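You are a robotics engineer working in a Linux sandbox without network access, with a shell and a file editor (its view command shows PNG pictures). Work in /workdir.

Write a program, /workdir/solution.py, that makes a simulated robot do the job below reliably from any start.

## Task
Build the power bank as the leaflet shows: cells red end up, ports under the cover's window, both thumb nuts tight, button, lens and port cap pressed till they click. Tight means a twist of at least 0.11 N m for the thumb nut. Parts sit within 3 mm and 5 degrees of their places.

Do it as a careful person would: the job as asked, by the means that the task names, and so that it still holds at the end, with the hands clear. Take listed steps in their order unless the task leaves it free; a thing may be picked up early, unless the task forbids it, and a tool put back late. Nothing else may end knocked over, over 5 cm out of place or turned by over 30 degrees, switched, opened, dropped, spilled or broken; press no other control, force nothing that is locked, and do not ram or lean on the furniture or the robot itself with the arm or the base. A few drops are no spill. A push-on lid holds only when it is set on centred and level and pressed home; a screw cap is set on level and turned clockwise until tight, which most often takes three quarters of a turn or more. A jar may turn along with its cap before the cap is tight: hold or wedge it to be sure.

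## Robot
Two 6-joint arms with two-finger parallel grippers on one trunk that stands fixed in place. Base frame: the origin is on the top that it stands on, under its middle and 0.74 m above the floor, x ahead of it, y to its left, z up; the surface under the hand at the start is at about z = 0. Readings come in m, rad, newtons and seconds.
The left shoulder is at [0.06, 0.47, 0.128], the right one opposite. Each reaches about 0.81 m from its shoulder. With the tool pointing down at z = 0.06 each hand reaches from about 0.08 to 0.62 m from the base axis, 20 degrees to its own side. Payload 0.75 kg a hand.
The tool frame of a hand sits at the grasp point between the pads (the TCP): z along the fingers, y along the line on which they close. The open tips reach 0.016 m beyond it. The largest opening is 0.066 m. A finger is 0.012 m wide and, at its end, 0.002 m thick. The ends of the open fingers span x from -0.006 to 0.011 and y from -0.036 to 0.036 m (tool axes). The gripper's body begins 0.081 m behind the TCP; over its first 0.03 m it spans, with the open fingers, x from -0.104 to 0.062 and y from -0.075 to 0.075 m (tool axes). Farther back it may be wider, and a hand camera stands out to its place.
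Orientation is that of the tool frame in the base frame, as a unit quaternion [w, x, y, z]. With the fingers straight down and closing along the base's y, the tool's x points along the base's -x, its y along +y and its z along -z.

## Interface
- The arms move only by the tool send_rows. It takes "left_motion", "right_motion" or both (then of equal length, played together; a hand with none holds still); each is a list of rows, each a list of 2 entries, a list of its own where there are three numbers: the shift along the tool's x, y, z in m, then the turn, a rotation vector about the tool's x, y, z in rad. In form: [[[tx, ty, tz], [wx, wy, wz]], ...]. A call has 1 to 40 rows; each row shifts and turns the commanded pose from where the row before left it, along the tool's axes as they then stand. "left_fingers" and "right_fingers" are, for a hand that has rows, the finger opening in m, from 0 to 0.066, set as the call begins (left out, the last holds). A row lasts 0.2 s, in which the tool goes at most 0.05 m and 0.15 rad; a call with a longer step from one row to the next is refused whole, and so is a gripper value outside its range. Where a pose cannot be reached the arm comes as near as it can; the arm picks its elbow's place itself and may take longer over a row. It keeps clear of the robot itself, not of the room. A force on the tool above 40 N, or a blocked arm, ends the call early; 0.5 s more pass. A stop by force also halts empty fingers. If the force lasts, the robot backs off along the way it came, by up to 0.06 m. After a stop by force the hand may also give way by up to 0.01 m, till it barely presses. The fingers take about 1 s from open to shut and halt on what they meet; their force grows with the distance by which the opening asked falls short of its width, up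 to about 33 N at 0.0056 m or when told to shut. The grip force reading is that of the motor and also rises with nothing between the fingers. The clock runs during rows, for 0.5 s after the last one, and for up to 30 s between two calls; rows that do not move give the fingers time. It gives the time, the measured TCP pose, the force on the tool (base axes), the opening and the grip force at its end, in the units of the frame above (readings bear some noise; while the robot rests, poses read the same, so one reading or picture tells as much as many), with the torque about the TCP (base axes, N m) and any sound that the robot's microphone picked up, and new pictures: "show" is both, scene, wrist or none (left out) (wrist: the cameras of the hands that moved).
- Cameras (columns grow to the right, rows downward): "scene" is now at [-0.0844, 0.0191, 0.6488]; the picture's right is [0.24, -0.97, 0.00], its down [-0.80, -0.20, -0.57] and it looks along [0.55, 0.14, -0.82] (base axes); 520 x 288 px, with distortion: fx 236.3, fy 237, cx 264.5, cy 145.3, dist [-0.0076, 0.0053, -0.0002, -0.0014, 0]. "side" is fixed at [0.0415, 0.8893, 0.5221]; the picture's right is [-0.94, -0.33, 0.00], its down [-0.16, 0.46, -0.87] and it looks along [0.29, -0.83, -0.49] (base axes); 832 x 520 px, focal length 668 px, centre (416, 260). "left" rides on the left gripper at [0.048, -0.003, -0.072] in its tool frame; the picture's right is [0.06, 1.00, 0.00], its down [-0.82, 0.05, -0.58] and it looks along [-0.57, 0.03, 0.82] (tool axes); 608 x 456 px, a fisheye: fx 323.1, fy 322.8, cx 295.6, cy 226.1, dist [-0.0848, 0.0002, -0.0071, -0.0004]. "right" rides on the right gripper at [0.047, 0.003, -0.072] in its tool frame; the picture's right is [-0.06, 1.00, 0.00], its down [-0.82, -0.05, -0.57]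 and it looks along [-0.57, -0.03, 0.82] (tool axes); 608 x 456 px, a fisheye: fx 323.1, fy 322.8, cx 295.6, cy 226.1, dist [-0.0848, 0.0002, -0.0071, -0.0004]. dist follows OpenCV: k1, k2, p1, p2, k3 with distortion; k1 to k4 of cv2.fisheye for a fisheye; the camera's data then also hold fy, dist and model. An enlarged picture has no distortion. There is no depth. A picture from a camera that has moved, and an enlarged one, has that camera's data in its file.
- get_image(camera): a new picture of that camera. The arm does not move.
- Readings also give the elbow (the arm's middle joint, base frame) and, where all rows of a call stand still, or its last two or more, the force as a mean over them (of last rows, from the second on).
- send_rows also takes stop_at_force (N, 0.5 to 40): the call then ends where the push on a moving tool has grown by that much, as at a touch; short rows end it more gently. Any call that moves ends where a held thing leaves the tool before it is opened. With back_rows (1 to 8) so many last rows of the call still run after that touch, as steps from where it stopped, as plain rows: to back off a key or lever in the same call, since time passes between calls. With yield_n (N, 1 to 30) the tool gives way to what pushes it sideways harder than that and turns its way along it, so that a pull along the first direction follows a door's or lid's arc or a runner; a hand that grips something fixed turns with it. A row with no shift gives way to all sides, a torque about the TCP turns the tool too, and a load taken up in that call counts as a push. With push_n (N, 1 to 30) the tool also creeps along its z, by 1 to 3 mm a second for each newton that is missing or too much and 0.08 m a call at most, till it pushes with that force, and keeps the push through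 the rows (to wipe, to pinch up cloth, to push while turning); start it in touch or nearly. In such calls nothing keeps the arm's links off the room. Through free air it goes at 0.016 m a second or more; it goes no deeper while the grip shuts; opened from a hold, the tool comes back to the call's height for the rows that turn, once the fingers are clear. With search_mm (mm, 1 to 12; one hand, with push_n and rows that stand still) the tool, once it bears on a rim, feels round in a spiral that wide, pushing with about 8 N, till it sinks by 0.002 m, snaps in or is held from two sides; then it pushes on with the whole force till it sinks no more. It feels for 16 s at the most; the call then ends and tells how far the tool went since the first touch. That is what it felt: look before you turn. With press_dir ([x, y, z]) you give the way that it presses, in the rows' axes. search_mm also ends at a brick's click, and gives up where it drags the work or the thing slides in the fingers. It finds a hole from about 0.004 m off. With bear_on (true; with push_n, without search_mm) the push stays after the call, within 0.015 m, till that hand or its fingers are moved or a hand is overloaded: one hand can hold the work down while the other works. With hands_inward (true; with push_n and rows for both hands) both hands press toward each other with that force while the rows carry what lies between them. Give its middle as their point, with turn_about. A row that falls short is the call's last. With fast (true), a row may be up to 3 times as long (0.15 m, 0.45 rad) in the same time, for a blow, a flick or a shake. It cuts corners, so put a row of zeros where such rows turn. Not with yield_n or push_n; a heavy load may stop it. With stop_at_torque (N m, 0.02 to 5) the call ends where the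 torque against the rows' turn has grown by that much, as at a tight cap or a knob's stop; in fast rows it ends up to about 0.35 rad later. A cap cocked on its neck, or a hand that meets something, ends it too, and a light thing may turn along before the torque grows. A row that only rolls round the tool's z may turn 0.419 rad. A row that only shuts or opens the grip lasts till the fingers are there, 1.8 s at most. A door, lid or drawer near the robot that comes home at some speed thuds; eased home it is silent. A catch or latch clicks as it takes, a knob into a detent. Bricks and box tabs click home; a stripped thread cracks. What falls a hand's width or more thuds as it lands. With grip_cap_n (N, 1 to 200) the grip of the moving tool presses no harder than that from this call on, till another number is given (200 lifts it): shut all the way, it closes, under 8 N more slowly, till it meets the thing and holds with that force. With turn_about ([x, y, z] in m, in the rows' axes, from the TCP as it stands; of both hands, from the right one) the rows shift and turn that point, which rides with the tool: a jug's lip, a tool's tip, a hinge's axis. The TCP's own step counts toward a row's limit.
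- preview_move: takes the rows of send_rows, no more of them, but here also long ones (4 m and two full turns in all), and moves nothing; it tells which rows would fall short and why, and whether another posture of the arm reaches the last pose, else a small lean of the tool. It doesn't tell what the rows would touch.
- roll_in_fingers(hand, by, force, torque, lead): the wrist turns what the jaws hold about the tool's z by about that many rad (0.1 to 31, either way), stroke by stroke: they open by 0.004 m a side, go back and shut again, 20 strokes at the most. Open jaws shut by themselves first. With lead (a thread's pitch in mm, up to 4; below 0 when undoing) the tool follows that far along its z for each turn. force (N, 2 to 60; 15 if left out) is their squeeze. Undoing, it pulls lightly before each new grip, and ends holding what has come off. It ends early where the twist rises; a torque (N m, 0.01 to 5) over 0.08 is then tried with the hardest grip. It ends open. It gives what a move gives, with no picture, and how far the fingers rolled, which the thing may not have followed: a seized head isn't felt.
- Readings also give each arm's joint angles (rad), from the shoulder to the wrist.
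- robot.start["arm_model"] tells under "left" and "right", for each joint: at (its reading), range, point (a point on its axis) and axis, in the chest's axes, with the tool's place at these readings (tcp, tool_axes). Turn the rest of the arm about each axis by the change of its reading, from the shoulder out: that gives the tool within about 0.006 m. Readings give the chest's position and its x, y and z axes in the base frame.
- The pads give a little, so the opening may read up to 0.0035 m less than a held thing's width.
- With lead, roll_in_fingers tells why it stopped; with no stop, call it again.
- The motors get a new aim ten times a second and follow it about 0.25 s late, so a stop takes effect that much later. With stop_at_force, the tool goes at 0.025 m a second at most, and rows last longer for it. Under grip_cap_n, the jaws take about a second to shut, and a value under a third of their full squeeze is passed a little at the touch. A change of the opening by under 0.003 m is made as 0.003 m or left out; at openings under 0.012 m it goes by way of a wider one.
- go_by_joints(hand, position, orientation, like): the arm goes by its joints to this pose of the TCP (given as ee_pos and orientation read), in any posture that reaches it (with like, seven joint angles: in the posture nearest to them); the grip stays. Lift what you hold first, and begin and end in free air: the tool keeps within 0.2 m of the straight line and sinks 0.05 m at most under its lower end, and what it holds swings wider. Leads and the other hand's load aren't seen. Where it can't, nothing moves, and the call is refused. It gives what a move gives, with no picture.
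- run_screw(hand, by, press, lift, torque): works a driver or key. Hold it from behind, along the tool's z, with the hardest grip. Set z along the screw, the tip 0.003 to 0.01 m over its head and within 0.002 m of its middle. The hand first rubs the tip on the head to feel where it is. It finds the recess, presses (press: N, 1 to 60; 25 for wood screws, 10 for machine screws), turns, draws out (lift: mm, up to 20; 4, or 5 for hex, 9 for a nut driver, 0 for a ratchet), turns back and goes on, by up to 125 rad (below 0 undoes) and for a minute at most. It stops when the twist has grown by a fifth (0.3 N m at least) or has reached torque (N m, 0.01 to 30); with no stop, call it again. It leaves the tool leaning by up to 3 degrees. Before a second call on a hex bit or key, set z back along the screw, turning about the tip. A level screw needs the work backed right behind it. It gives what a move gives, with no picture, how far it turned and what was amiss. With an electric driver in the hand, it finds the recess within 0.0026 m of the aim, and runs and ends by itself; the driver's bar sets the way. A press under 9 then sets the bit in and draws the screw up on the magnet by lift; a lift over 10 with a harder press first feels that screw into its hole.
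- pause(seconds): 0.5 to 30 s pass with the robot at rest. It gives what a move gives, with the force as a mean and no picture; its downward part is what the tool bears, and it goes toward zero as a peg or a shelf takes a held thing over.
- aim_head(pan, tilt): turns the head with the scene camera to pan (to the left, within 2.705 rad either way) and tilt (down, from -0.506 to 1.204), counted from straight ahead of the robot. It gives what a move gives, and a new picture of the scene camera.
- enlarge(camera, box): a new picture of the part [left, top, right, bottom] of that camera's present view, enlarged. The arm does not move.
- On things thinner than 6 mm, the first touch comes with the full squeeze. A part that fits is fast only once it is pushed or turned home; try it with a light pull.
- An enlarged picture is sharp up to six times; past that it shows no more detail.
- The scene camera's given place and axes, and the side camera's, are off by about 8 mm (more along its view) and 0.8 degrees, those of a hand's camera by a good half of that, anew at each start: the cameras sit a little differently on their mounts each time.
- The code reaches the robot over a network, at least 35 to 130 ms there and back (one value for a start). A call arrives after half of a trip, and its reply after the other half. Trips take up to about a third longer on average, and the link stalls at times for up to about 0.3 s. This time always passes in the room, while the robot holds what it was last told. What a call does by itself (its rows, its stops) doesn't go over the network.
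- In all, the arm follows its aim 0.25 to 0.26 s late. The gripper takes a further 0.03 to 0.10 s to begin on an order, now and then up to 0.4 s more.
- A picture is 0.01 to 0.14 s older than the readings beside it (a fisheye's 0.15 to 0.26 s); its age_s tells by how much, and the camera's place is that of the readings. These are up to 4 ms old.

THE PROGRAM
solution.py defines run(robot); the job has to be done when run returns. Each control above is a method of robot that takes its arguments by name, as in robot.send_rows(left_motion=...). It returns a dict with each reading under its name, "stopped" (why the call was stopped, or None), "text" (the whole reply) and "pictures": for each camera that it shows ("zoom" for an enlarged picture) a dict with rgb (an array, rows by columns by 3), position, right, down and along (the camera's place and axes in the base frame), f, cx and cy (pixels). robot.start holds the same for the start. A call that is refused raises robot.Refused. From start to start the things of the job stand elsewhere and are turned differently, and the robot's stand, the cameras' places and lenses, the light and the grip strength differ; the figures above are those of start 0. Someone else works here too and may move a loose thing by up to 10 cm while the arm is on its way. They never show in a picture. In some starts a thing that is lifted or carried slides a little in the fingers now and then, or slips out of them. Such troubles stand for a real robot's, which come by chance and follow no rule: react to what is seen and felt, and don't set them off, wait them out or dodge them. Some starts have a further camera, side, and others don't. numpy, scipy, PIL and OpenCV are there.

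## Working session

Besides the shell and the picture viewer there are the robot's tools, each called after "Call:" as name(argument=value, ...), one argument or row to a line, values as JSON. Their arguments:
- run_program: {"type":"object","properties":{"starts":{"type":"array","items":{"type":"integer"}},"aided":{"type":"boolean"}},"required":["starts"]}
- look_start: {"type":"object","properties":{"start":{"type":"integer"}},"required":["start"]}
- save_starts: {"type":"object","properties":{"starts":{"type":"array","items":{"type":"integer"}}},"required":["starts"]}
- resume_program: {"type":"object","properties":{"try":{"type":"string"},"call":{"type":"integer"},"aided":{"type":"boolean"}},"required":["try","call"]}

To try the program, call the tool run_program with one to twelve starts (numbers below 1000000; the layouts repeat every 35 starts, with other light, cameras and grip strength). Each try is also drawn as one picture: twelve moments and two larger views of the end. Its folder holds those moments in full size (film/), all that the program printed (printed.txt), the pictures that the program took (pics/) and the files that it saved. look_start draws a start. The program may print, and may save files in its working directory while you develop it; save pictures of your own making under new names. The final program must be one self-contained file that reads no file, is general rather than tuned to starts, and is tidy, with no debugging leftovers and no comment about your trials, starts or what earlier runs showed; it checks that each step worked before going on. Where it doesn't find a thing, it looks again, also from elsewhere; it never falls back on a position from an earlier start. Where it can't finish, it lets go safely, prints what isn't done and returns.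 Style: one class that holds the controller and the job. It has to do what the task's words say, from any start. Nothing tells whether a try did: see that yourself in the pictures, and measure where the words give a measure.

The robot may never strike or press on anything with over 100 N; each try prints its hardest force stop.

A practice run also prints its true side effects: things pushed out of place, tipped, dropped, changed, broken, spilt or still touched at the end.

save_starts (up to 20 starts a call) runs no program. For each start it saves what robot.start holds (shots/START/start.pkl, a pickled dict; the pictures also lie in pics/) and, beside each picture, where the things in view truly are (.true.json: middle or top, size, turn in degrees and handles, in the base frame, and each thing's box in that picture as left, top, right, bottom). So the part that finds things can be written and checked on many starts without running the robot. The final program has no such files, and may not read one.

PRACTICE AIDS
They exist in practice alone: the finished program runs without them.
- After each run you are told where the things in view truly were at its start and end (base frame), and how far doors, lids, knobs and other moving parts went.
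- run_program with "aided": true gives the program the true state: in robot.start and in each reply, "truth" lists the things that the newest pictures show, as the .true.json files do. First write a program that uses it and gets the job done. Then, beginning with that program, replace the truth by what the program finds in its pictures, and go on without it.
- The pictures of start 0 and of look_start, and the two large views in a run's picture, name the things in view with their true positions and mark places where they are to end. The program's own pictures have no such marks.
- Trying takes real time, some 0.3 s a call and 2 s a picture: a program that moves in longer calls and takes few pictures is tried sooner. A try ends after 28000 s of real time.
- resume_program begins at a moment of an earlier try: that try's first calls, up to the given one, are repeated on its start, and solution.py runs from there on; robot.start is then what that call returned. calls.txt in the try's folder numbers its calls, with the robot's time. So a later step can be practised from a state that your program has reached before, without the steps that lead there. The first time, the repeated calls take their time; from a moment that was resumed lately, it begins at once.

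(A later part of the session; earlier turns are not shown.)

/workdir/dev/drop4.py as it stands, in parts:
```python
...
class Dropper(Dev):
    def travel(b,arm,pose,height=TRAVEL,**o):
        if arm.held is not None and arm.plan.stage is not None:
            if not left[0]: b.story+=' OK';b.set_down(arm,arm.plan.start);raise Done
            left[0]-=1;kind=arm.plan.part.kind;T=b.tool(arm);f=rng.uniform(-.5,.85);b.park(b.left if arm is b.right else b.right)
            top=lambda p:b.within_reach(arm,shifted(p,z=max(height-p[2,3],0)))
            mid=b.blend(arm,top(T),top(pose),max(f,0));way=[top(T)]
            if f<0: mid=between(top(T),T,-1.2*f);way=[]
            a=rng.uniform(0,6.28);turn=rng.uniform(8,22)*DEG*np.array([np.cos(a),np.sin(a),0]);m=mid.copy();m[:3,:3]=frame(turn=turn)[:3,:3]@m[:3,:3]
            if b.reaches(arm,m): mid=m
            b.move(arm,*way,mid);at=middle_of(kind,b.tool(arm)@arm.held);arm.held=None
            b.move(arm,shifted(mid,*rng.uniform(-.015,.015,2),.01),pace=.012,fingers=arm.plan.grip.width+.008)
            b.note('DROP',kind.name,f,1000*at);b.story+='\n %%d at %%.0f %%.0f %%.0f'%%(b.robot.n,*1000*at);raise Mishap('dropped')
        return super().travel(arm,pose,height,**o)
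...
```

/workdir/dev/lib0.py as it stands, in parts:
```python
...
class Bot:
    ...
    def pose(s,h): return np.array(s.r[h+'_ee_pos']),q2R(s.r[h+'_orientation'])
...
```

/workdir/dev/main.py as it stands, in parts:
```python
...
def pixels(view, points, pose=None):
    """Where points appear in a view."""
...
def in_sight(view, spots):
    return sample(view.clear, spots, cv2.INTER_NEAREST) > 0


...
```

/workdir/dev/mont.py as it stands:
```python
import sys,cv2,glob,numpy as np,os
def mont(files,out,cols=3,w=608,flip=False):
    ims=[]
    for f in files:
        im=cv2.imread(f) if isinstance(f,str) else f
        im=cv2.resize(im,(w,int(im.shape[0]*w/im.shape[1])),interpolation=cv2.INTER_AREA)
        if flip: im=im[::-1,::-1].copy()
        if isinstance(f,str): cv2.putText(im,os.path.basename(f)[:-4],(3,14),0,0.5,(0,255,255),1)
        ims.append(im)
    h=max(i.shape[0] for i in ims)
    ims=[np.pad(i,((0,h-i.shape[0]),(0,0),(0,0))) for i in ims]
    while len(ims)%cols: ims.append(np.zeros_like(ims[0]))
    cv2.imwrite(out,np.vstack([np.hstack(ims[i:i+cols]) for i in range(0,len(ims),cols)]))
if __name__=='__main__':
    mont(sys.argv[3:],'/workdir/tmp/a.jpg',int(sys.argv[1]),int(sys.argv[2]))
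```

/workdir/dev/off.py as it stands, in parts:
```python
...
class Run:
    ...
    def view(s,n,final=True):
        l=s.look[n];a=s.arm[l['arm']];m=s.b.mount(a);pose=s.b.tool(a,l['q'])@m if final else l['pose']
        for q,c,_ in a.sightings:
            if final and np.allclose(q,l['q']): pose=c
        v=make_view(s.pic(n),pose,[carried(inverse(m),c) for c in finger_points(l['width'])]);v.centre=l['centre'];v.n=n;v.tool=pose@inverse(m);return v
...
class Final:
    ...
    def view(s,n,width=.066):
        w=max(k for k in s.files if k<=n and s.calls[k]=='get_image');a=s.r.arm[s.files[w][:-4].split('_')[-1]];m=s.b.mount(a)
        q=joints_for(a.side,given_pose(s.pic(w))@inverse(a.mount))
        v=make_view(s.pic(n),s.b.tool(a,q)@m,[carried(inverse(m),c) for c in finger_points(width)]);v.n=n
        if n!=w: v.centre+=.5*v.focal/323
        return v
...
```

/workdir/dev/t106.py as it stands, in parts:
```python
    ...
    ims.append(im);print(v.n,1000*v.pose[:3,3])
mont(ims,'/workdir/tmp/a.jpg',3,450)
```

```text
truly, at the start (base frame, m): cell cage middle [0.418, 0.27, 0.028], turned -90.0 degrees; cell middle [0.227, 0.519, 0.009], turned 179.0 degrees; cell middle [0.248, 0.39, 0.041], turned -90.0 degrees; cell middle [0.248, 0.34, 0.041], turned -90.0 degrees; cell middle [0.248, 0.29, 0.041], turned -90.0 degrees; cell middle [0.34, 0.468, 0.041], turned -56.0 degrees; cell middle [0.3, 0.39, 0.041], turned -90.0 degrees; cell middle [0.3, 0.34, 0.041], turned -90.0 degrees; cell middle [0.334, 0.268, 0.041], turned 66.0 degrees; contact plate middle [0.251, 0.01, 0.022], turned -90.0 degrees; spacer middle [0.243, -0.092, 0.014], turned -90.0 degrees; spacer middle [0.3, -0.075, 0.014], turned -39.0 degrees; charger board middle [0.331, 0.01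, 0.026], turned -90.0 degrees; orange case middle [0.413, 0.405, 0.054], turned -90.0 degrees; top cover middle [0.418, 0.01, 0.026], turned -90.0 degrees; thumb nut middle [0.244, -0.127, 0.015], turned 57.0 degrees
truly, at the end (base frame, m): cell cage middle [0.419, 0.269, 0.028], turned -89.0 degrees; cell middle [0.227, 0.519, 0.009], turned 179.0 degrees; cell middle [0.248, 0.39, 0.041], turned -90.0 degrees; cell middle [0.248, 0.34, 0.041], turned -90.0 degrees; cell middle [0.248, 0.29, 0.041], turned -92.0 degrees; cell middle [0.34, 0.468, 0.041], turned -56.0 degrees; cell middle [0.3, 0.39, 0.041], turned -90.0 degrees; cell middle [0.3, 0.34, 0.041], turned -101.0 degrees; cell middle [0.35, 0.239, 0.017], turned 47.0 degrees; contact plate middle [0.251, 0.01, 0.022], turned -90.0 degrees; spacer middle [0.243, -0.092, 0.014], turned -90.0 degrees; spacer middle [0.3, -0.075, 0.014], turned -39.0 degrees; charger board middle [0.331, 0.01, 0.026], turned -90.0 degrees; orange case middle [0.118, 0.171, 0.029], turned -59.0 degrees; top cover middle [0.418, 0.01, 0.026], turned -90.0 degrees; thumb nut middle [0.244, -0.127, 0.015], turned 57.0 degrees
case >(413 405 54 t0) f6
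 184 at 405 400 138 >(358 372 54 t0) f6
 247 at 339 310 196 >(302 308 60 t17) f5
 307 at 294 305 186 > [364 not seen] > [446 not seen]
fitted 0 cpu 325.0 clock 792 calls 446

start 167: the program ran to its end; ended at 567 s after 330 calls; force stops 0; side effects: bank plate is still touched; picture: runs/084_start167/film.png
truly, at the start (base frame, m): cell cage middle [0.439, 0.255, 0.028], turned -125.0 degrees; cell middle [0.237, 0.47, 0.041], turned -93.0 degrees; cell middle [0.248, 0.39, 0.041], turned -90.0 degrees; cell middle [0.248, 0.34, 0.041], turned -90.0 degrees; cell middle [0.248, 0.29, 0.041], turned -90.0 degrees; cell middle [0.3, 0.44, 0.041], turned -90.0 degrees; cell middle [0.3, 0.39, 0.041], turned -90.0 degrees; cell middle [0.3, 0.34, 0.041], turned -90.0 degrees; cell middle [0.3, 0.261, 0.041], turned -60.0 degrees; contact plate middle [0.251, 0.01, 0.022], turned -90.0 degrees; spacer middle [0.297, -0.138, 0.014], turned -17.0 degrees; spacer middle [0.213, -0.075, 0.014], turned -179.0 degrees; charger board middle [0.331, 0.01, 0.026], turned -90.0 degrees; orange case middle [0.396, 0.395, 0.054], turned 15.0 degrees; top cover middle [0.418, 0.01, 0.026], turned -90.0 degrees; thumb nut middle [0.337, -0.105, 0.015], turned 61.0 degrees
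truly, at the end (base frame, m): cell cage middle [0.439, 0.255, 0.028], turned -125.0 degrees; cell middle [0.237, 0.47, 0.041], turned -93.0 degrees; cell middle [0.248, 0.39, 0.041], turned -90.0 degrees; cell middle [0.248, 0.34, 0.041], turned -90.0 degrees; cell middle [0.248, 0.29, 0.041], turned -90.0 degrees; cell middle [0.3, 0.44, 0.041], turned -90.0 degrees; cell middle [0.3, 0.39, 0.041], turned -90.0 degrees; cell middle [0.3, 0.34, 0.041], turned -90.0 degrees; cell middle [0.3, 0.261, 0.041], turned -60.0 degrees; contact plate middle [0.2, 0.112, 0.035], turned -120.0 degrees; spacer middle [0.297, -0.138, 0.014], turned -17.0 degrees; spacer middle [0.213, -0.075, 0.014], turned -179.0 degrees; charger board middle [0.328, 0.012, 0.026], turned -87.0 degrees; orange case middle [0.396, 0.395, 0.054], turned 15.0 degrees; top cover middle [0.418, 0.01, 0.026], turned -90.0 degrees; thumb nut middle [0.337, -0.105, 0.015], turned 61.0 degrees
 226 at 275 69 126 >(282 71 23 t0) f-2
 279 at 293 118 156 >(198 112 8 t8) f4 OK OK OK OK OK OK OK OK OK OK OK OK OK OK OK OK OK OK OK OK OK OK OK OK OK OK OK OK OK OK OK OK OK OK OK OK OK OK OK OK OK OK OK OK OK OK OK OK OK OK OK OK OK OK OK OK OK OK OK OK OK OK OK OK OK OK OK OK OK OK OK OK OK OK OK OK OK OK OK OK OK OK OK OK OK OK OK OK OK OK OK OK OK OK OK OK OK OK OK OK OK OK OK OK OK OK OK OK OK OK OK OK OK OK OK OK OK OK OK OK OK OK OK OK OK OK OK OK OK OK OK OK OK OK OK OK OK OK OK OK OK OK OK OK OK OK OK OK OK OK OK OK OK OK OK OK OK OK OK OK OK OK OK OK OK OK OK OK OK OK OK OK OK OK OK OK OK OK OK OK OK OK OK OK OK OK OK OK OK OK OK OK OK OK OK OK OK OK OK OK OK OK OK OK OK OK OK OK OK OK OK OK OK OK OK OK OK OK OK OK OK OK OK OK OK OK OK OK OK OK OK OK OK OK OK OK OK OK OK OK OK OK OK OK OK OK OK OK OK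 OK OK OK OK OK OK OK OK OK OK OK OK OK OK OK OK OK OK OK OK OK OK OK OK OK OK OK OK OK OK OK OK OK OK OK OK OK OK OK OK OK OK OK OK OK OK OK OK OK OK OK OK OK OK OK OK OK OK OK OK OK OK OK OK OK OK OK OK OK OK OK OK OK OK OK OK OK OK OK OK OK OK OK OK OK OK OK OK OK OK OK OK OK OK OK OK OK OK OK OK OK OK OK OK OK OK OK OK OK OK OK OK OK OK OK OK OK OK OK OK OK OK OK OK OK OK OK OK OK OK OK OK OK OK OK OK OK OK OK OK OK OK OK OK OK OK OK OK OK OK OK OK OK OK OK OK OK OK OK OK OK OK OK OK OK OK OK OK OK OK OK OK OK OK OK OK OK OK OK OK OK OK OK OK OK OK OK OK OK OK OK OK OK OK OK OK OK OK OK OK OK OK OK OK OK OK OK OK OK OK OK OK OK OK OK OK OK OK OK OK OK OK OK OK OK OK OK OK OK OK OK OK OK OK OK OK OK OK OK OK OK OK OK OK OK
 z=0.025), self.safe_height(arm))["stopped"]
                                                                            ~~~~~~~~~~~~~~~~^^^^^
  File "/workdir/dev/main.py", line 1608, in safe_height
    lowest = carried(self.tool(arm) @ arm.held, arm.plan.part.kind.skin)[:, 2].min()
                     ~~~~~~~~~^^^^^
  File "/workdir/dev/main.py", line 972, in tool
    return frame(c[6:9], c[9:12]) @ arm.foot @ forward(arm.side, (arm.q if q is None else q) + c[:6])
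                                               ~~~~~~~^^^^^^^^^^^^^^^^^^^^^^^^^^^^^^^^^^^^^^^^^^^^^^^
  File "/workdir/dev/main.py", line 107, in forward
    pose = frame(SHOULDER * (1, side, 1), (0, 0, -side * q[0])) @ frame(turn=(0, q[1], 0))
           ~~~~~^^^^^^^^^^^^^^^^^^^^^^^^^^^^^^^^^^^^^^^^^^^^^^^
  File "/workdir/dev/main.py", line 27, in frame
    pose = np.eye(4)
RecursionError: maximum recursion depth exceeded

fitted 0 cpu 299.4 clock 567 calls 330

start 168: the program ran to its end; ended at 635 s after 376 calls; force stops 0; side effects: bank pcb is still touched; picture: runs/084_start168/film.png
truly, at the start (base frame, m): cell cage middle [0.446, 0.289, 0.028], turned -151.0 degrees; cell middle [0.272, 0.519, 0.009], turned 0.0 degrees; cell middle [0.248, 0.39, 0.041], turned -90.0 degrees; cell middle [0.248, 0.34, 0.041], turned -90.0 degrees; cell middle [0.248, 0.29, 0.041], turned -90.0 degrees; cell middle [0.3, 0.44, 0.041], turned -90.0 degrees; cell middle [0.321, 0.395, 0.041], turned -140.0 degrees; cell middle [0.3, 0.34, 0.041], turned -90.0 degrees; cell middle [0.339, 0.277, 0.041], turned -34.0 degrees; contact plate middle [0.251, 0.01, 0.022], turned -90.0 degrees; spacer middle [0.254, -0.105, 0.014], turned 82.0 degrees; spacer middle [0.262, -0.132, 0.014], turned 56.0 degrees; charger board middle [0.331, 0.01, 0.026], turned -90.0 degrees; orange case middle [0.413, 0.405, 0.054], turned -90.0 degrees; top cover middle [0.418, 0.01, 0.026], turned -90.0 degrees; thumb nut middle [0.319, -0.079, 0.015], turned 73.0 degrees
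truly, at the end (base frame, m): cell cage middle [0.446, 0.289, 0.028], turned -151.0 degrees; cell middle [0.272, 0.519, 0.009], turned 0.0 degrees; cell middle [0.248, 0.39, 0.041], turned -90.0 degrees; cell middle [0.248, 0.34, 0.041], turned -90.0 degrees; cell middle [0.248, 0.29, 0.041], turned -90.0 degrees; cell middle [0.3, 0.44, 0.041], turned -90.0 degrees; cell middle [0.321, 0.395, 0.041], turned -140.0 degrees; cell middle [0.3, 0.34, 0.041], turned -90.0 degrees; cell middle [0.339, 0.277, 0.041], turned -34.0 degrees; contact plate middle [0.251, 0.01, 0.022], turned -90.0 degrees; spacer middle [0.254, -0.105, 0.014], turned 82.0 degrees; spacer middle [0.286, -0.113, 0.014], turned 67.0 degrees; charger board middle [0.342, 0.053, 0.05], turned -89.0 degrees; orange case middle [0.413, 0.405, 0.054], turned -90.0 degrees; top cover middle [0.418, 0.01, 0.026], turned -90.0 degrees; thumb nut middle [0.319, -0.079, 0.015], turned 73.0 degrees
f5
 273 at 335 52 102 >(334 52 20 t6) f5
 326 at 337 53 95 >(340 54 20 t4) f4 OK OK OK OK OK OK OK OK OK OK OK OK OK OK OK OK OK OK OK OK OK OK OK OK OK OK OK OK OK OK OK OK OK OK OK OK OK OK OK OK OK OK OK OK OK OK OK OK OK OK OK OK OK OK OK OK OK OK OK OK OK OK OK OK OK OK OK OK OK OK OK OK OK OK OK OK OK OK OK OK OK OK OK OK OK OK OK OK OK OK OK OK OK OK OK OK OK OK OK OK OK OK OK OK OK OK OK OK OK OK OK OK OK OK OK OK OK OK OK OK OK OK OK OK OK OK OK OK OK OK OK OK OK OK OK OK OK OK OK OK OK OK OK OK OK OK OK OK OK OK OK OK OK OK OK OK OK OK OK OK OK OK OK OK OK OK OK OK OK OK OK OK OK OK OK OK OK OK OK OK OK OK OK OK OK OK OK OK OK OK OK OK OK OK OK OK OK OK OK OK OK OK OK OK OK OK OK OK OK OK OK OK OK OK OK OK OK OK OK OK OK OK OK OK OK OK OK OK OK OK OK OK OK OK OK OK OK OK OK OK OK OK OK OK OK OK OK OK OK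 OK OK OK OK OK OK OK OK OK OK OK OK OK OK OK OK OK OK OK OK OK OK OK OK OK OK OK OK OK OK OK OK OK OK OK OK OK OK OK OK OK OK OK OK OK OK OK OK OK OK OK OK OK OK OK OK OK OK OK OK OK OK OK OK OK OK OK OK OK OK OK OK OK OK OK OK OK OK OK OK OK OK OK OK OK OK OK OK OK OK OK OK OK OK OK OK OK OK OK OK OK OK OK OK OK OK OK OK OK OK OK OK OK OK OK OK OK OK OK OK OK OK OK OK OK OK OK OK OK OK OK OK OK OK OK OK OK OK OK OK OK OK OK OK OK OK OK OK OK OK OK OK OK OK OK OK OK OK OK OK OK OK OK OK OK OK OK OK OK OK OK OK OK OK OK OK OK OK OK OK OK OK OK OK OK OK OK OK OK OK OK OK OK OK OK OK OK OK OK OK OK OK OK OK OK OK OK OK OK OK OK OK OK OK OK OK OK OK OK OK OK OK OK OK OK OK OK OK OK OK OK OK OK OK OK OK OK OK OK OK OK OK OK OK OK
 z=0.025), self.safe_height(arm))["stopped"]
                                                                            ~~~~~~~~~~~~~~~~^^^^^
  File "/workdir/dev/main.py", line 1608, in safe_height
    lowest = carried(self.tool(arm) @ arm.held, arm.plan.part.kind.skin)[:, 2].min()
                     ~~~~~~~~~^^^^^
  File "/workdir/dev/main.py", line 972, in tool
    return frame(c[6:9], c[9:12]) @ arm.foot @ forward(arm.side, (arm.q if q is None else q) + c[:6])
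                                               ~~~~~~~^^^^^^^^^^^^^^^^^^^^^^^^^^^^^^^^^^^^^^^^^^^^^^^
  File "/workdir/dev/main.py", line 107, in forward
    pose = frame(SHOULDER * (1, side, 1), (0, 0, -side * q[0])) @ frame(turn=(0, q[1], 0))
           ~~~~~^^^^^^^^^^^^^^^^^^^^^^^^^^^^^^^^^^^^^^^^^^^^^^^
  File "/workdir/dev/main.py", line 27, in frame
    pose = np.eye(4)
RecursionError: maximum recursion depth exceeded

fitted 0 cpu 194.9 clock 635 calls 376

start 169: the program ran to its end; ended at 899 s after 417 calls; force stops 1, the hardest at 40 N; side effects: none; picture: runs/084_start169/film.png
truly, at the start (base frame, m): cell cage middle [0.448, 0.276, 0.028], turned 137.0 degrees; cell middle [0.237, 0.459, 0.041], turned 169.0 degrees; cell middle [0.248, 0.39, 0.041], turned -90.0 degrees; cell middle [0.248, 0.34, 0.041], turned -90.0 degrees; cell middle [0.248, 0.29, 0.041], turned -90.0 degrees; cell middle [0.3, 0.44, 0.041], turned -90.0 degrees; cell middle [0.3, 0.39, 0.041], turned -90.0 degrees; cell middle [0.3, 0.34, 0.041], turned -90.0 degrees; cell middle [0.336, 0.297, 0.041], turned 28.0 degrees; contact plate middle [0.251, 0.01, 0.022], turned -90.0 degrees; spacer middle [0.208, -0.15, 0.006], turned -158.0 degrees; spacer middle [0.199, -0.08, 0.006], turned 17.0 degrees; charger board middle [0.331, 0.01, 0.026], turned -90.0 degrees; orange case middle [0.413, 0.405, 0.054], turned -90.0 degrees; top cover middle [0.418, 0.01, 0.026], turned -90.0 degrees; thumb nut middle [0.288, -0.113, 0.015], turned 73.0 degrees
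truly, at the end (base frame, m): cell cage middle [0.272, 0.564, 0.02], turned -60.0 degrees; cell middle [0.237, 0.459, 0.041], turned 169.0 degrees; cell middle [0.248, 0.39, 0.041], turned -90.0 degrees; cell middle [0.248, 0.34, 0.041], turned -90.0 degrees; cell middle [0.248, 0.29, 0.041], turned -90.0 degrees; cell middle [0.3, 0.44, 0.041], turned -90.0 degrees; cell middle [0.3, 0.39, 0.041], turned -90.0 degrees; cell middle [0.3, 0.34, 0.041], turned -90.0 degrees; cell middle [0.336, 0.297, 0.041], turned 28.0 degrees; contact plate middle [0.251, 0.01, 0.022], turned -90.0 degrees; spacer middle [0.208, -0.15, 0.006], turned -158.0 degrees; spacer middle [0.199, -0.08, 0.006], turned 17.0 degrees; charger board middle [0.331, 0.01, 0.026], turned -90.0 degrees; orange case middle [0.413, 0.405, 0.054], turned -90.0 degrees; top cover middle [0.418, 0.01, 0.026], turned -90.0 degrees; thumb nut middle [0.288, -0.113, 0.015], turned 73.0 degrees
cage >(448 276 28 t0) f5
 176 at 440 269 172 > [250 not seen] >(483 296 31 t81) s3 s4 f5 [415 rs did not close on it]
fitted 0 cpu 552.9 clock 899 calls 417
```

```bash
cd /workdir; cp dev/final_080.py solution.py; sed -i "s/b.story+=' OK';b.set_down(arm,arm.plan.start);raise Done/b.story+=' OK';arm.plan.stage=None;b.set_down(arm,arm.plan.start);raise Done/" dev/drop4.py; f(){ grep -v "nudge\| line \|identify \(port\|butt\|lens\|thumb\|spacer\|cell\)\|^==\| mat " runs/084_start$1/log.txt | awk -v n=$2 '$1+0>=n || /stopped/' | cut -c1-$3; }; f 169 176 170 | head -60; echo; f 166 307 200 | head -14; echo; f 161 226 170 | head -12
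```

```text
176 TEXT {'heard': 'thud'} clock: 300.6 | left joints allow a turn about the tool's z of: [5.585, -0.349] | heard: thud
176 DROP cage 0.06858145307928387 [440.41 269.15 171.8 ]
224 identify cage [ 465.5  -211.     27.39] ['cage t67 y180 z32 0.43 -34', 'cage t67 y180 z32 0.42 -36', 'cage t60 y-0 z25 0.37 -80', 'cage t61 y178 z37 0.32 -81', 'cage 
233 identify cage [488.  35.  23.] ['cage t17 y76 z40 0.42 -38', 'cage t36 y89 z33 0.41 -40', 'cage t36 y89 z33 0.41 -40', 'cage t27 y91 z31 0.40 -48', 'cage t42 y89 z36 
242 identify cage [ 464.   -194.5    27.39] ['cage t79 y180 z32 0.48 -15', 'cage t79 y180 z32 0.48 -17', 'cage t79 y-180 z32 0.48 -17', 'cage t79 y-180 z32 0.48 -17', 'ca
250 identify cage [ 491.   -194.5    27.39] ['cage t77 y-179 z33 0.40 -48', 'cage t75 y178 z35 0.33 -76', 'cage t79 y-175 z27 0.26 -103', 'cage t79 y-175 z27 0.25 -105', 
250 survey case 413 405 54 y-0 t0; cover 418 10 22 y0 t0; plate 251 10 22 y-0 t0; board 331 10 20 y-0 t0; cell 248 290 40 y87 t0; cell 248 340 40 y63 t0; cell 300 440 40 
342 identify cage [486.5 296.   23. ] ['cage t81 y-55 z31 0.93 322', 'cage t81 y-55 z31 0.93 322', 'cage t81 y-55 z31 0.93 322', 'cage t81 y-55 z31 0.93 322', 'cage t81 y
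342 survey case 413 405 54 y-0 t0; cage 483 296 31 y28 t81; cover 418 10 22 y-0 t0; plate 251 10 22 y-0 t0; board 331 10 21 y-0 t0; cell 248 290 40 y149 t0; cell 248 340 
342   level [np.float64(-999.5)]
342   level [np.float64(2.6)]
342 PLAN left cage shift 2.6 alpha 60 [499.02 307.09  27.6 ] [410.  250.   19.5] tilts 22 30
347 measure cage [ 0.03  0.04 -0.24  2.27 -2.2   0.2 ] 1.0 1.0
355 at grip [-0.95  0.84  2.41 -2.29  0.93 -0.21]
356 shut 0.0434 [-0.92  1.45 -1.43  0.45 -1.3   2.13]
363 held cage [-0.33  1.87  5.31 28.54 21.25 35.35] 0.38 from plan [  0.17   1.28   4.82   0.49 -28.4   41.34]
367 set [-0.35 -0.75  1.47  5.26 -0.19 -0.67] [-8.7  8.9  4.5]
378 identify cage [409.65 259.16  38.34] ['cage t90 y-176 z32 0.93 288', 'cage t90 y-176 z32 0.93 288', 'cage t90 y-176 z32 0.93 288', 'cage t90 y-176 z32 0.93 288', 'cag
378   level [np.float64(-999.5)]
378   level [np.float64(3.5)]
378 PLAN left cage shift 3.5 alpha 90 [407.73 252.76  31.5 ] [241.34 545.    46.14] tilts 0 60
382 measure cage [ 0.39  0.26 -0.28 -1.3   4.12  3.88] 1.0 1.0
386 at grip [-1.13 -0.72 -0.74  8.04  5.64 -7.44]
387 shut 0.0395 [ -1.36  -0.4   -0.65   8.05   5.74 -10.14]
392 held cage [  0.18  -0.03  -0.32  -5.13 -10.49  -0.32] 1.0 from plan [ 0.71  1.17  0.35  8.49 -6.61 -4.55]
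396 set [ 0.4   0.88  0.26 -3.17 10.33 -0.  ] [-9.  -3.7  2.3]
406 identify cage [250.22 550.82  28.97] ['cage t0 y180 z20 0.99 474', 'cage t0 y180 z20 0.99 474', 'cage t0 y180 z20 0.99 474', 'cage t0 y180 z20 0.99 474', 'cage t0 y18
406   level [np.float64(5.1)]
406 PLAN left cage fit 5.1 alpha 8 [263.43 558.65   0.  ] [308. 170.  16.] tilts 8 8
410 measure cage [-0.08 -0.23  0.11  1.24 -0.16 -1.52] 1.0 1.0
  [414] stopped: stopped in row 7 (left hand): the force on the tool passed its limit at 40 N (the readings are from after the stop); the commanded pose is now the mea
414 at grip [  0.85   5.19 -13.74 -38.03 -12.48  -9.09]
415 shut 0.0 [  0.38   5.41 -13.78 -39.45 -14.13  -8.27]

307 DROP case -0.12108231969966832 [294.24 304.82 186.13]
364 survey cage 419 269 28 y1 t0; cover 418 10 22 y0 t0; plate 252 10 22 y0 t0; board 331 10 21 y-0 t0; cell 248 289 40 y113 t0; cell 248 340 40 y92 t0; cell 300 340 40 y-1 t0; cell 248 389 40 y175 t0
446 survey cage 419 269 28 y0 t0; cover 418 10 22 y-0 t0; plate 251 10 22 y0 t0; board 331 10 21 y-0 t0; cell 248 290 40 y113 t0; cell 300 340 40 y21 t0; cell 248 340 40 y52 t0; cell 340 468 40 y-62 t

226 DROP cover 0.6011390966388392 [331.51 141.14 155.52]
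277 identify cover [308.   90.   59.4] ['cove t28 y-23 z41 0.32 -73', 'cove t79 y5 z82 0.30 -103', 'cove t80 y5 z82 0.29 -110', 'cove t80 y16 z83 0.27 -113', 'cove t71 y8
286 identify cover [358.  170.   59.4] ['cove t50 y51 z52 0.31 -124', 'cove t51 y60 z63 0.27 -150', 'cove t49 y64 z63 0.25 -159', 'cove t55 y55 z55 0.25 -164', 'cove t48 
294 identify cover [258.  170.   59.4] ['cove t81 y-93 z80 0.29 -133', 'cove t44 y-101 z58 0.31 -133', 'cove t81 y-93 z79 0.29 -134', 'cove t38 y-114 z57 0.30 -137', 'cov
302 identify cover [308.  250.   59.4] ['cove t56 y154 z73 0.35 -82', 'cove t56 y153 z73 0.34 -90', 'cove t55 y-168 z70 0.29 -113', 'cove t62 y147 z73 0.29 -114', 'cove t
328 survey case 413 405 54 y-0 t0; cage 408 277 28 y21 t0; plate 251 10 22 y0 t0; board 330 -4 20 y-4 t0; cell 248 290 40 y152 t0; cell 300 290 40 y74 t0; cell 248 340 40
422 identify cover [308.   90.   59.4] ['cove t69 y9 z71 0.36 -89', 'cove t67 y6 z68 0.34 -101', 'cove t71 y9 z70 0.33 -107', 'cove t28 y-39 z33 0.28 -113', 'cove t77 y7 
431 identify cover [358.  170.   59.4] ['cove t50 y44 z51 0.28 -145', 'cove t49 y43 z51 0.27 -156', 'cove t80 y91 z67 0.26 -165', 'cove t60 y63 z64 0.24 -171', 'cove t56 
439 identify cover [258.  170.   59.4] ['cove t51 y-86 z61 0.34 -105', 'cove t83 y-93 z79 0.32 -118', 'cove t49 y-98 z61 0.31 -127', 'cove t65 y-84 z73 0.27 -138', 'cove 
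447 identify cover [308.  250.   59.4] ['cove t65 y-179 z72 0.33 -90', 'cove t57 y153 z74 0.33 -94', 'cove t65 y176 z72 0.31 -101', 'cove t65 y178 z71 0.31 -105', 'cove t
464 survey case 413 405 54 y-0 t0; cage 408 277 28 y21 t0; plate 251 10 22 y0 t0; board 330 -4 20 y-4 t0; cell 248 290 40 y149 t0; cell 248 340 40 y104 t0; cell 300 290 4
```

```bash
cd /workdir/dev; cat > t102.py <<'E'
from off import *
out=[]
for a in sys.argv[1:]:
  name,c,n0,n1,k=a.split(':');r=Run(name);c=np.array([float(x) for x in c.split(',')])/1000;o=[]
  for l in r.looks:
    if not int(n0)<=l['n']<=int(n1): continue
    v=r.view(l['n']);s=pixels(v,c[None])
    if in_sight(v,s)[0] and (c-v.pose[:3,3])@v.pose[:3,2]>0:
        h=.09*v.focal[0]/np.linalg.norm(c-v.pose[:3,3]);M=np.array([[1,0,h-s[0,0]],[0,1,h-s[0,1]]])*120/h
        im=cv2.warpAffine(v.rgb[...,::-1],M,(240,240),flags=cv2.INTER_CUBIC);cv2.putText(im,str(l['n']),(3,14),0,.5,(0,255,255));o.append(im)
  print(name,len(o));k=int(k);out+=(o[::max(1,len(o)//k)]+[np.zeros((240,240,3),np.uint8)]*k)[:k]
mont(out,'/workdir/tmp/a.jpg',5,240)
E
python3 t102.py 084_start161:370,135,18:226:464:5 084_start166:118,171,29:307:446:5 084_start169:272,564,20:340:417:5
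```

```text
084_start161 52
084_start166 9
084_start169 9
```

```bash
cd /workdir; ls; ls runs | tail -30; wc -l src/*.py solution.py; cmp solution.py dev/final_080.py && echo same; ps aux | head -30
```

```text
__pycache__
dev
pics
runs
shots
solution.py
src
start0
tmp
077_start52785
078_start52785
079_start146
080_start170
080_start171
080_start172
080_start173
080_start174
080_start175
080_start176
080_start177
080_start178
080_start179
080_start180
080_start181
081_start179
082_start179
083_start179
084_start158
084_start159
084_start160
084_start161
084_start162
084_start163
084_start164
084_start165
084_start166
084_start167
084_start168
084_start169
   468 src/a_geom.py
   415 src/b_kit.py
   335 src/c_ctl.py
   108 src/d_find.py
   157 src/e_plan.py
   413 src/f_hand.py
  1853 solution.py
  3749 total
same
USER       PID %CPU %MEM    VSZ   RSS TTY      STAT START   TIME COMMAND
root         1  0.7  0.3  66916 12948 ?        S<Ll 04:06   0:58 /process_api --firecracker-init --addr 0.0.0.0:2024 --max-ws-buffer-size 32768 --block-local-connections --log-vsock-port 5002 --control-vsock-port 5001 --listen-vsock-port 2024 --tcp-readiness-only --auth-required
root         2  0.0  0.0      0     0 ?        S    04:06   0:00 [kthreadd]
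root         3  0.0  0.0      0     0 ?        S    04:06   0:00 [pool_workqueue_release]
root         4  0.0  0.0      0     0 ?        I<   04:06   0:00 [kworker/R-rcu_gp]
root         5  0.0  0.0      0     0 ?        I<   04:06   0:00 [kworker/R-sync_wq]
root         6  0.0  0.0      0     0 ?        I<   04:06   0:00 [kworker/R-kvfree_rcu_reclaim]
root         7  0.0  0.0      0     0 ?        I<   04:06   0:00 [kworker/R-slub_flushwq]
root         8  0.0  0.0      0     0 ?        I<   04:06   0:00 [kworker/R-netns]
root        10  0.0  0.0      0     0 ?        I<   04:06   0:00 [kworker/0:0H-kblockd]
root        13  0.0  0.0      0     0 ?        I<   04:06   0:00 [kworker/R-mm_percpu_wq]
root        14  0.0  0.0      0     0 ?        S    04:06   0:00 [ksoftirqd/0]
root        15  0.0  0.0      0     0 ?        I    04:06   0:01 [rcu_preempt]
root        16  0.0  0.0      0     0 ?        S    04:06   0:00 [rcu_exp_par_gp_kthread_worker/0]
root        17  0.0  0.0      0     0 ?        S    04:06   0:00 [rcu_exp_gp_kthread_worker]
root        18  0.0  0.0      0     0 ?        S    04:06   0:00 [migration/0]
root        19  0.0  0.0      0     0 ?        I<   04:06   0:00 [kworker/R-vmap_drain]
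root        20  0.0  0.0      0     0 ?        I<   04:06   0:00 [kworker/R-vmap_drain_helpers]
root        21  0.0  0.0      0     0 ?        S    04:06   0:00 [cpuhp/0]
root        22  0.0  0.0      0     0 ?        S    04:06   0:00 [cpuhp/1]
root        23  0.0  0.0      0     0 ?        S    04:06   0:00 [migration/1]
root        24  0.0  0.0      0     0 ?        S    04:06   0:00 [ksoftirqd/1]
root        26  0.0  0.0      0     0 ?        I<   04:06   0:00 [kworker/1:0H-kblockd]
root        27  0.0  0.0      0     0 ?        S    04:06   0:00 [kdevtmpfs]
root        28  0.0  0.0      0     0 ?        I<   04:06   0:00 [kworker/R-inet_frag_wq]
root        29  0.0  0.0      0     0 ?        I    04:06   0:00 [rcu_tasks_kthread]
root        30  0.0  0.0      0     0 ?        I    04:06   0:00 [rcu_tasks_rude_kthread]
root        31  0.0  0.0      0     0 ?        I<   04:06   0:00 [kworker/R-cgroup_pidlist_destroy]
root        32  0.0  0.0      0     0 ?        S    04:06   0:00 [kauditd]
root        33  0.0  0.0      0     0 ?        S<   04:06   0:00 [pr/ttyS0]
```

```bash
cd /workdir; cat src/d_find.py
```

```text
    # ---- finding the parts

    def obstacles(self, near=None, without=()):
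        """Points on all that stands on the table, or on what is near a pose."""
        points = np.vstack([FIXTURES] + [carried(arm.foot, ARM_FOOT + SHOULDER * (1, arm.side, 0)) for arm in self.arms]
                           + [carried(part.pose, part.kind.skin) for part in self.parts + self.fitted
                              if not any(part is other for other in without)])
        if near is None:
            return points
        return points[np.linalg.norm(points[:, :2] - near[:2, 3], axis=1) < 0.18 + points[:, 2]]

    def missing(self, kind):
        """How many parts of a kind are still to be found."""
        return sum(stage.kind is kind for stage in STAGES) - sum(part.kind is kind for part in self.parts + self.fitted)

    def vacant(self, kind, pose):
        """Whether a part of this kind is still to be found, and none is known at this place."""
        return self.missing(kind) and not any(same_place(part, kind, pose, 0.01) for part in self.parts)

    def sweep(self, looks):
        """The views of one round of looks."""
        views = []
        for name, place, yaw, leans in looks:
            arm = getattr(self, name)
            for lean in leans:
                self.travel(arm, self.within_reach(arm, tool_pose(place, yaw * DEG, lean * DEG)), fingers=OPEN)
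                views.append(self.look(arm))
        return views

    def take_bearings(self, views):
        """Follows the mat, should that have been pushed, and measures where the leaflet stands."""
        mat = fit(views, border_edges, np.eye(4), (0.01, 0.01, 1e-4, 1e-4, 1e-4, 0.03), 10 * MM)
        corners = np.c_[(MAT_LOW, MAT_HIGH), (0, 0)]
        self.note("mat", 1000 * (carried(mat.pose, corners) - corners).ravel(), round(mat.share, 2))
        if mat.share > 0.5 and np.abs(carried(mat.pose, corners) - corners).max() > 1.5 * MM:
            for arm in self.arms:
                arm.foot = inverse(mat.pose) @ arm.foot
            for view in views:
                view.pose = inverse(mat.pose) @ view.pose
        feet = [fit(views, leaflet_edges, frame((x, 0.15, 0)), (0.01, 1e-4, 1e-4, 1e-4, 1e-4, 0.05), 10 * MM)
                for x in np.arange(0.5, 0.56, 0.01)]
        foot = max(feet, key=lambda guess: guess.share)
        if foot.share > 0.6:
            self.leaflet = foot.pose

    def survey(self, sweeps):
        """Finds the loose parts afresh. What is found is masked out before smaller things are sought."""
        views = [view for looks in sweeps for view in self.sweep(looks)]
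        self.take_bearings(views)
        floor = grid((0.02, -0.28), (0.55, 0.61), 1.5 * MM)
        floor[..., 2] = floor_under(floor)
        conceal(views, carried(self.base, skin(rectangle(0.03, 0.062), 0, 0)))
        for part in self.fitted:
            conceal(views, carried(part.pose, part.kind.skin))
        known, self.parts = [part for part in self.parts if part.sure], []
        for kind, rests, hue, closely in SOUGHT:
            for pose in candidates(views, kind, rests, hue, floor, self.missing(kind)):
                if self.vacant(kind, pose):
                    if closely:
                        unmoved = [part for part in known if part.kind is kind and same_place(part, kind, pose, 0.003)]
                        part = unmoved[0] if unmoved else self.examine(kind, pose)
                    else:
                        spread = (0.003, 0.003, 0.004, 0.02, 0.02, 0.05)
                        part = loose_part(kind, fit(views, kind.edges, pose, spread, 2.5 * MM))
                    if part and self.vacant(part.kind, part.pose):
                        self.parts.append(part)
                        conceal(views, carried(part.pose, part.kind.skin))
        self.note("survey", "; ".join("%s %.0f %.0f %.0f y%.0f t%.0f" % (p.kind.name, *1000 * middle_of(p.kind, p.pose), yaw_of(p.pose) / DEG, tilt_of(p.pose) / DEG) for p in self.parts))

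    def viewpoints(self, middle, outside, headings):
        """Rated poses of either hand that show its camera a part's middle, with nothing in between."""
        points = self.obstacles(frame(middle))
        others = points[np.linalg.norm(points - middle, axis=1) > 0.016]
        others, points = others[others[:, 2] > middle[2] + 0.008], np.vstack([points, outside])
        for arm in self.arms:
            for heading in headings:
                for distance, lean in ((0.18, -4 * DEG), (0.24, -4 * DEG), (0.25, 15 * DEG)):
                    pose = tool_pose((0, 0, 0), heading, lean)
                    sight = (pose @ arm.mount)[:3, :3] @ (0, 0.12, 1)
                    pose[:3, 3] = middle - distance * sight - (pose @ arm.mount)[:3, 3]
                    room = self.room(arm, pose, OPEN, 0, points)
                    clear = np.linalg.norm(np.cross(others - middle, sight), axis=1).min(initial=0.014)
                    if room > 2 * MM:
                        rating = room + clear - 0.02 * distance - 0.01 * lean
                        yield SimpleNamespace(arm=arm, pose=pose, heading=heading, rating=rating)

    def examine(self, kind, pose):
        """Looks at a small or fallen part closely from two sides, and gives it as it truly lies, if it is there."""
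        middle, views = middle_of(kind, pose), []
        facing = np.arctan2(-pose[1, 2], -pose[0, 2])
        options = list(self.viewpoints(middle, carried(pose, kind.skin), facing + np.arange(8) * np.pi / 4))
        pairs = [(a, b) for a in options for b in options
                 if a.arm is b.arm and -0.8 < np.cos(a.heading - b.heading) < 0.5]

        def worth(pair):
            """A flat part is best seen from its top side, any other part once along its axis."""
            first, second = (np.cos(option.heading - facing) for option in pair)
            return pair[0].rating + pair[1].rating + 0.002 * (2 * first + second if kind in FLAT else abs(first))

        bounds = middle + (kind.half[1] + kind.height / 2) * AROUND
        for option in max(pairs, key=worth, default=()):
            self.travel(option.arm, option.pose, fingers=OPEN)
            views.append(self.close_look(option.arm, self.look(option.arm), bounds))
        for part in self.parts + self.fitted:
            points = carried(part.pose, part.kind.skin)
            conceal(views, points[points[:, 2] > middle[2] + 0.012])
        return identify(views, kind, pose, self.note) if views else None
```

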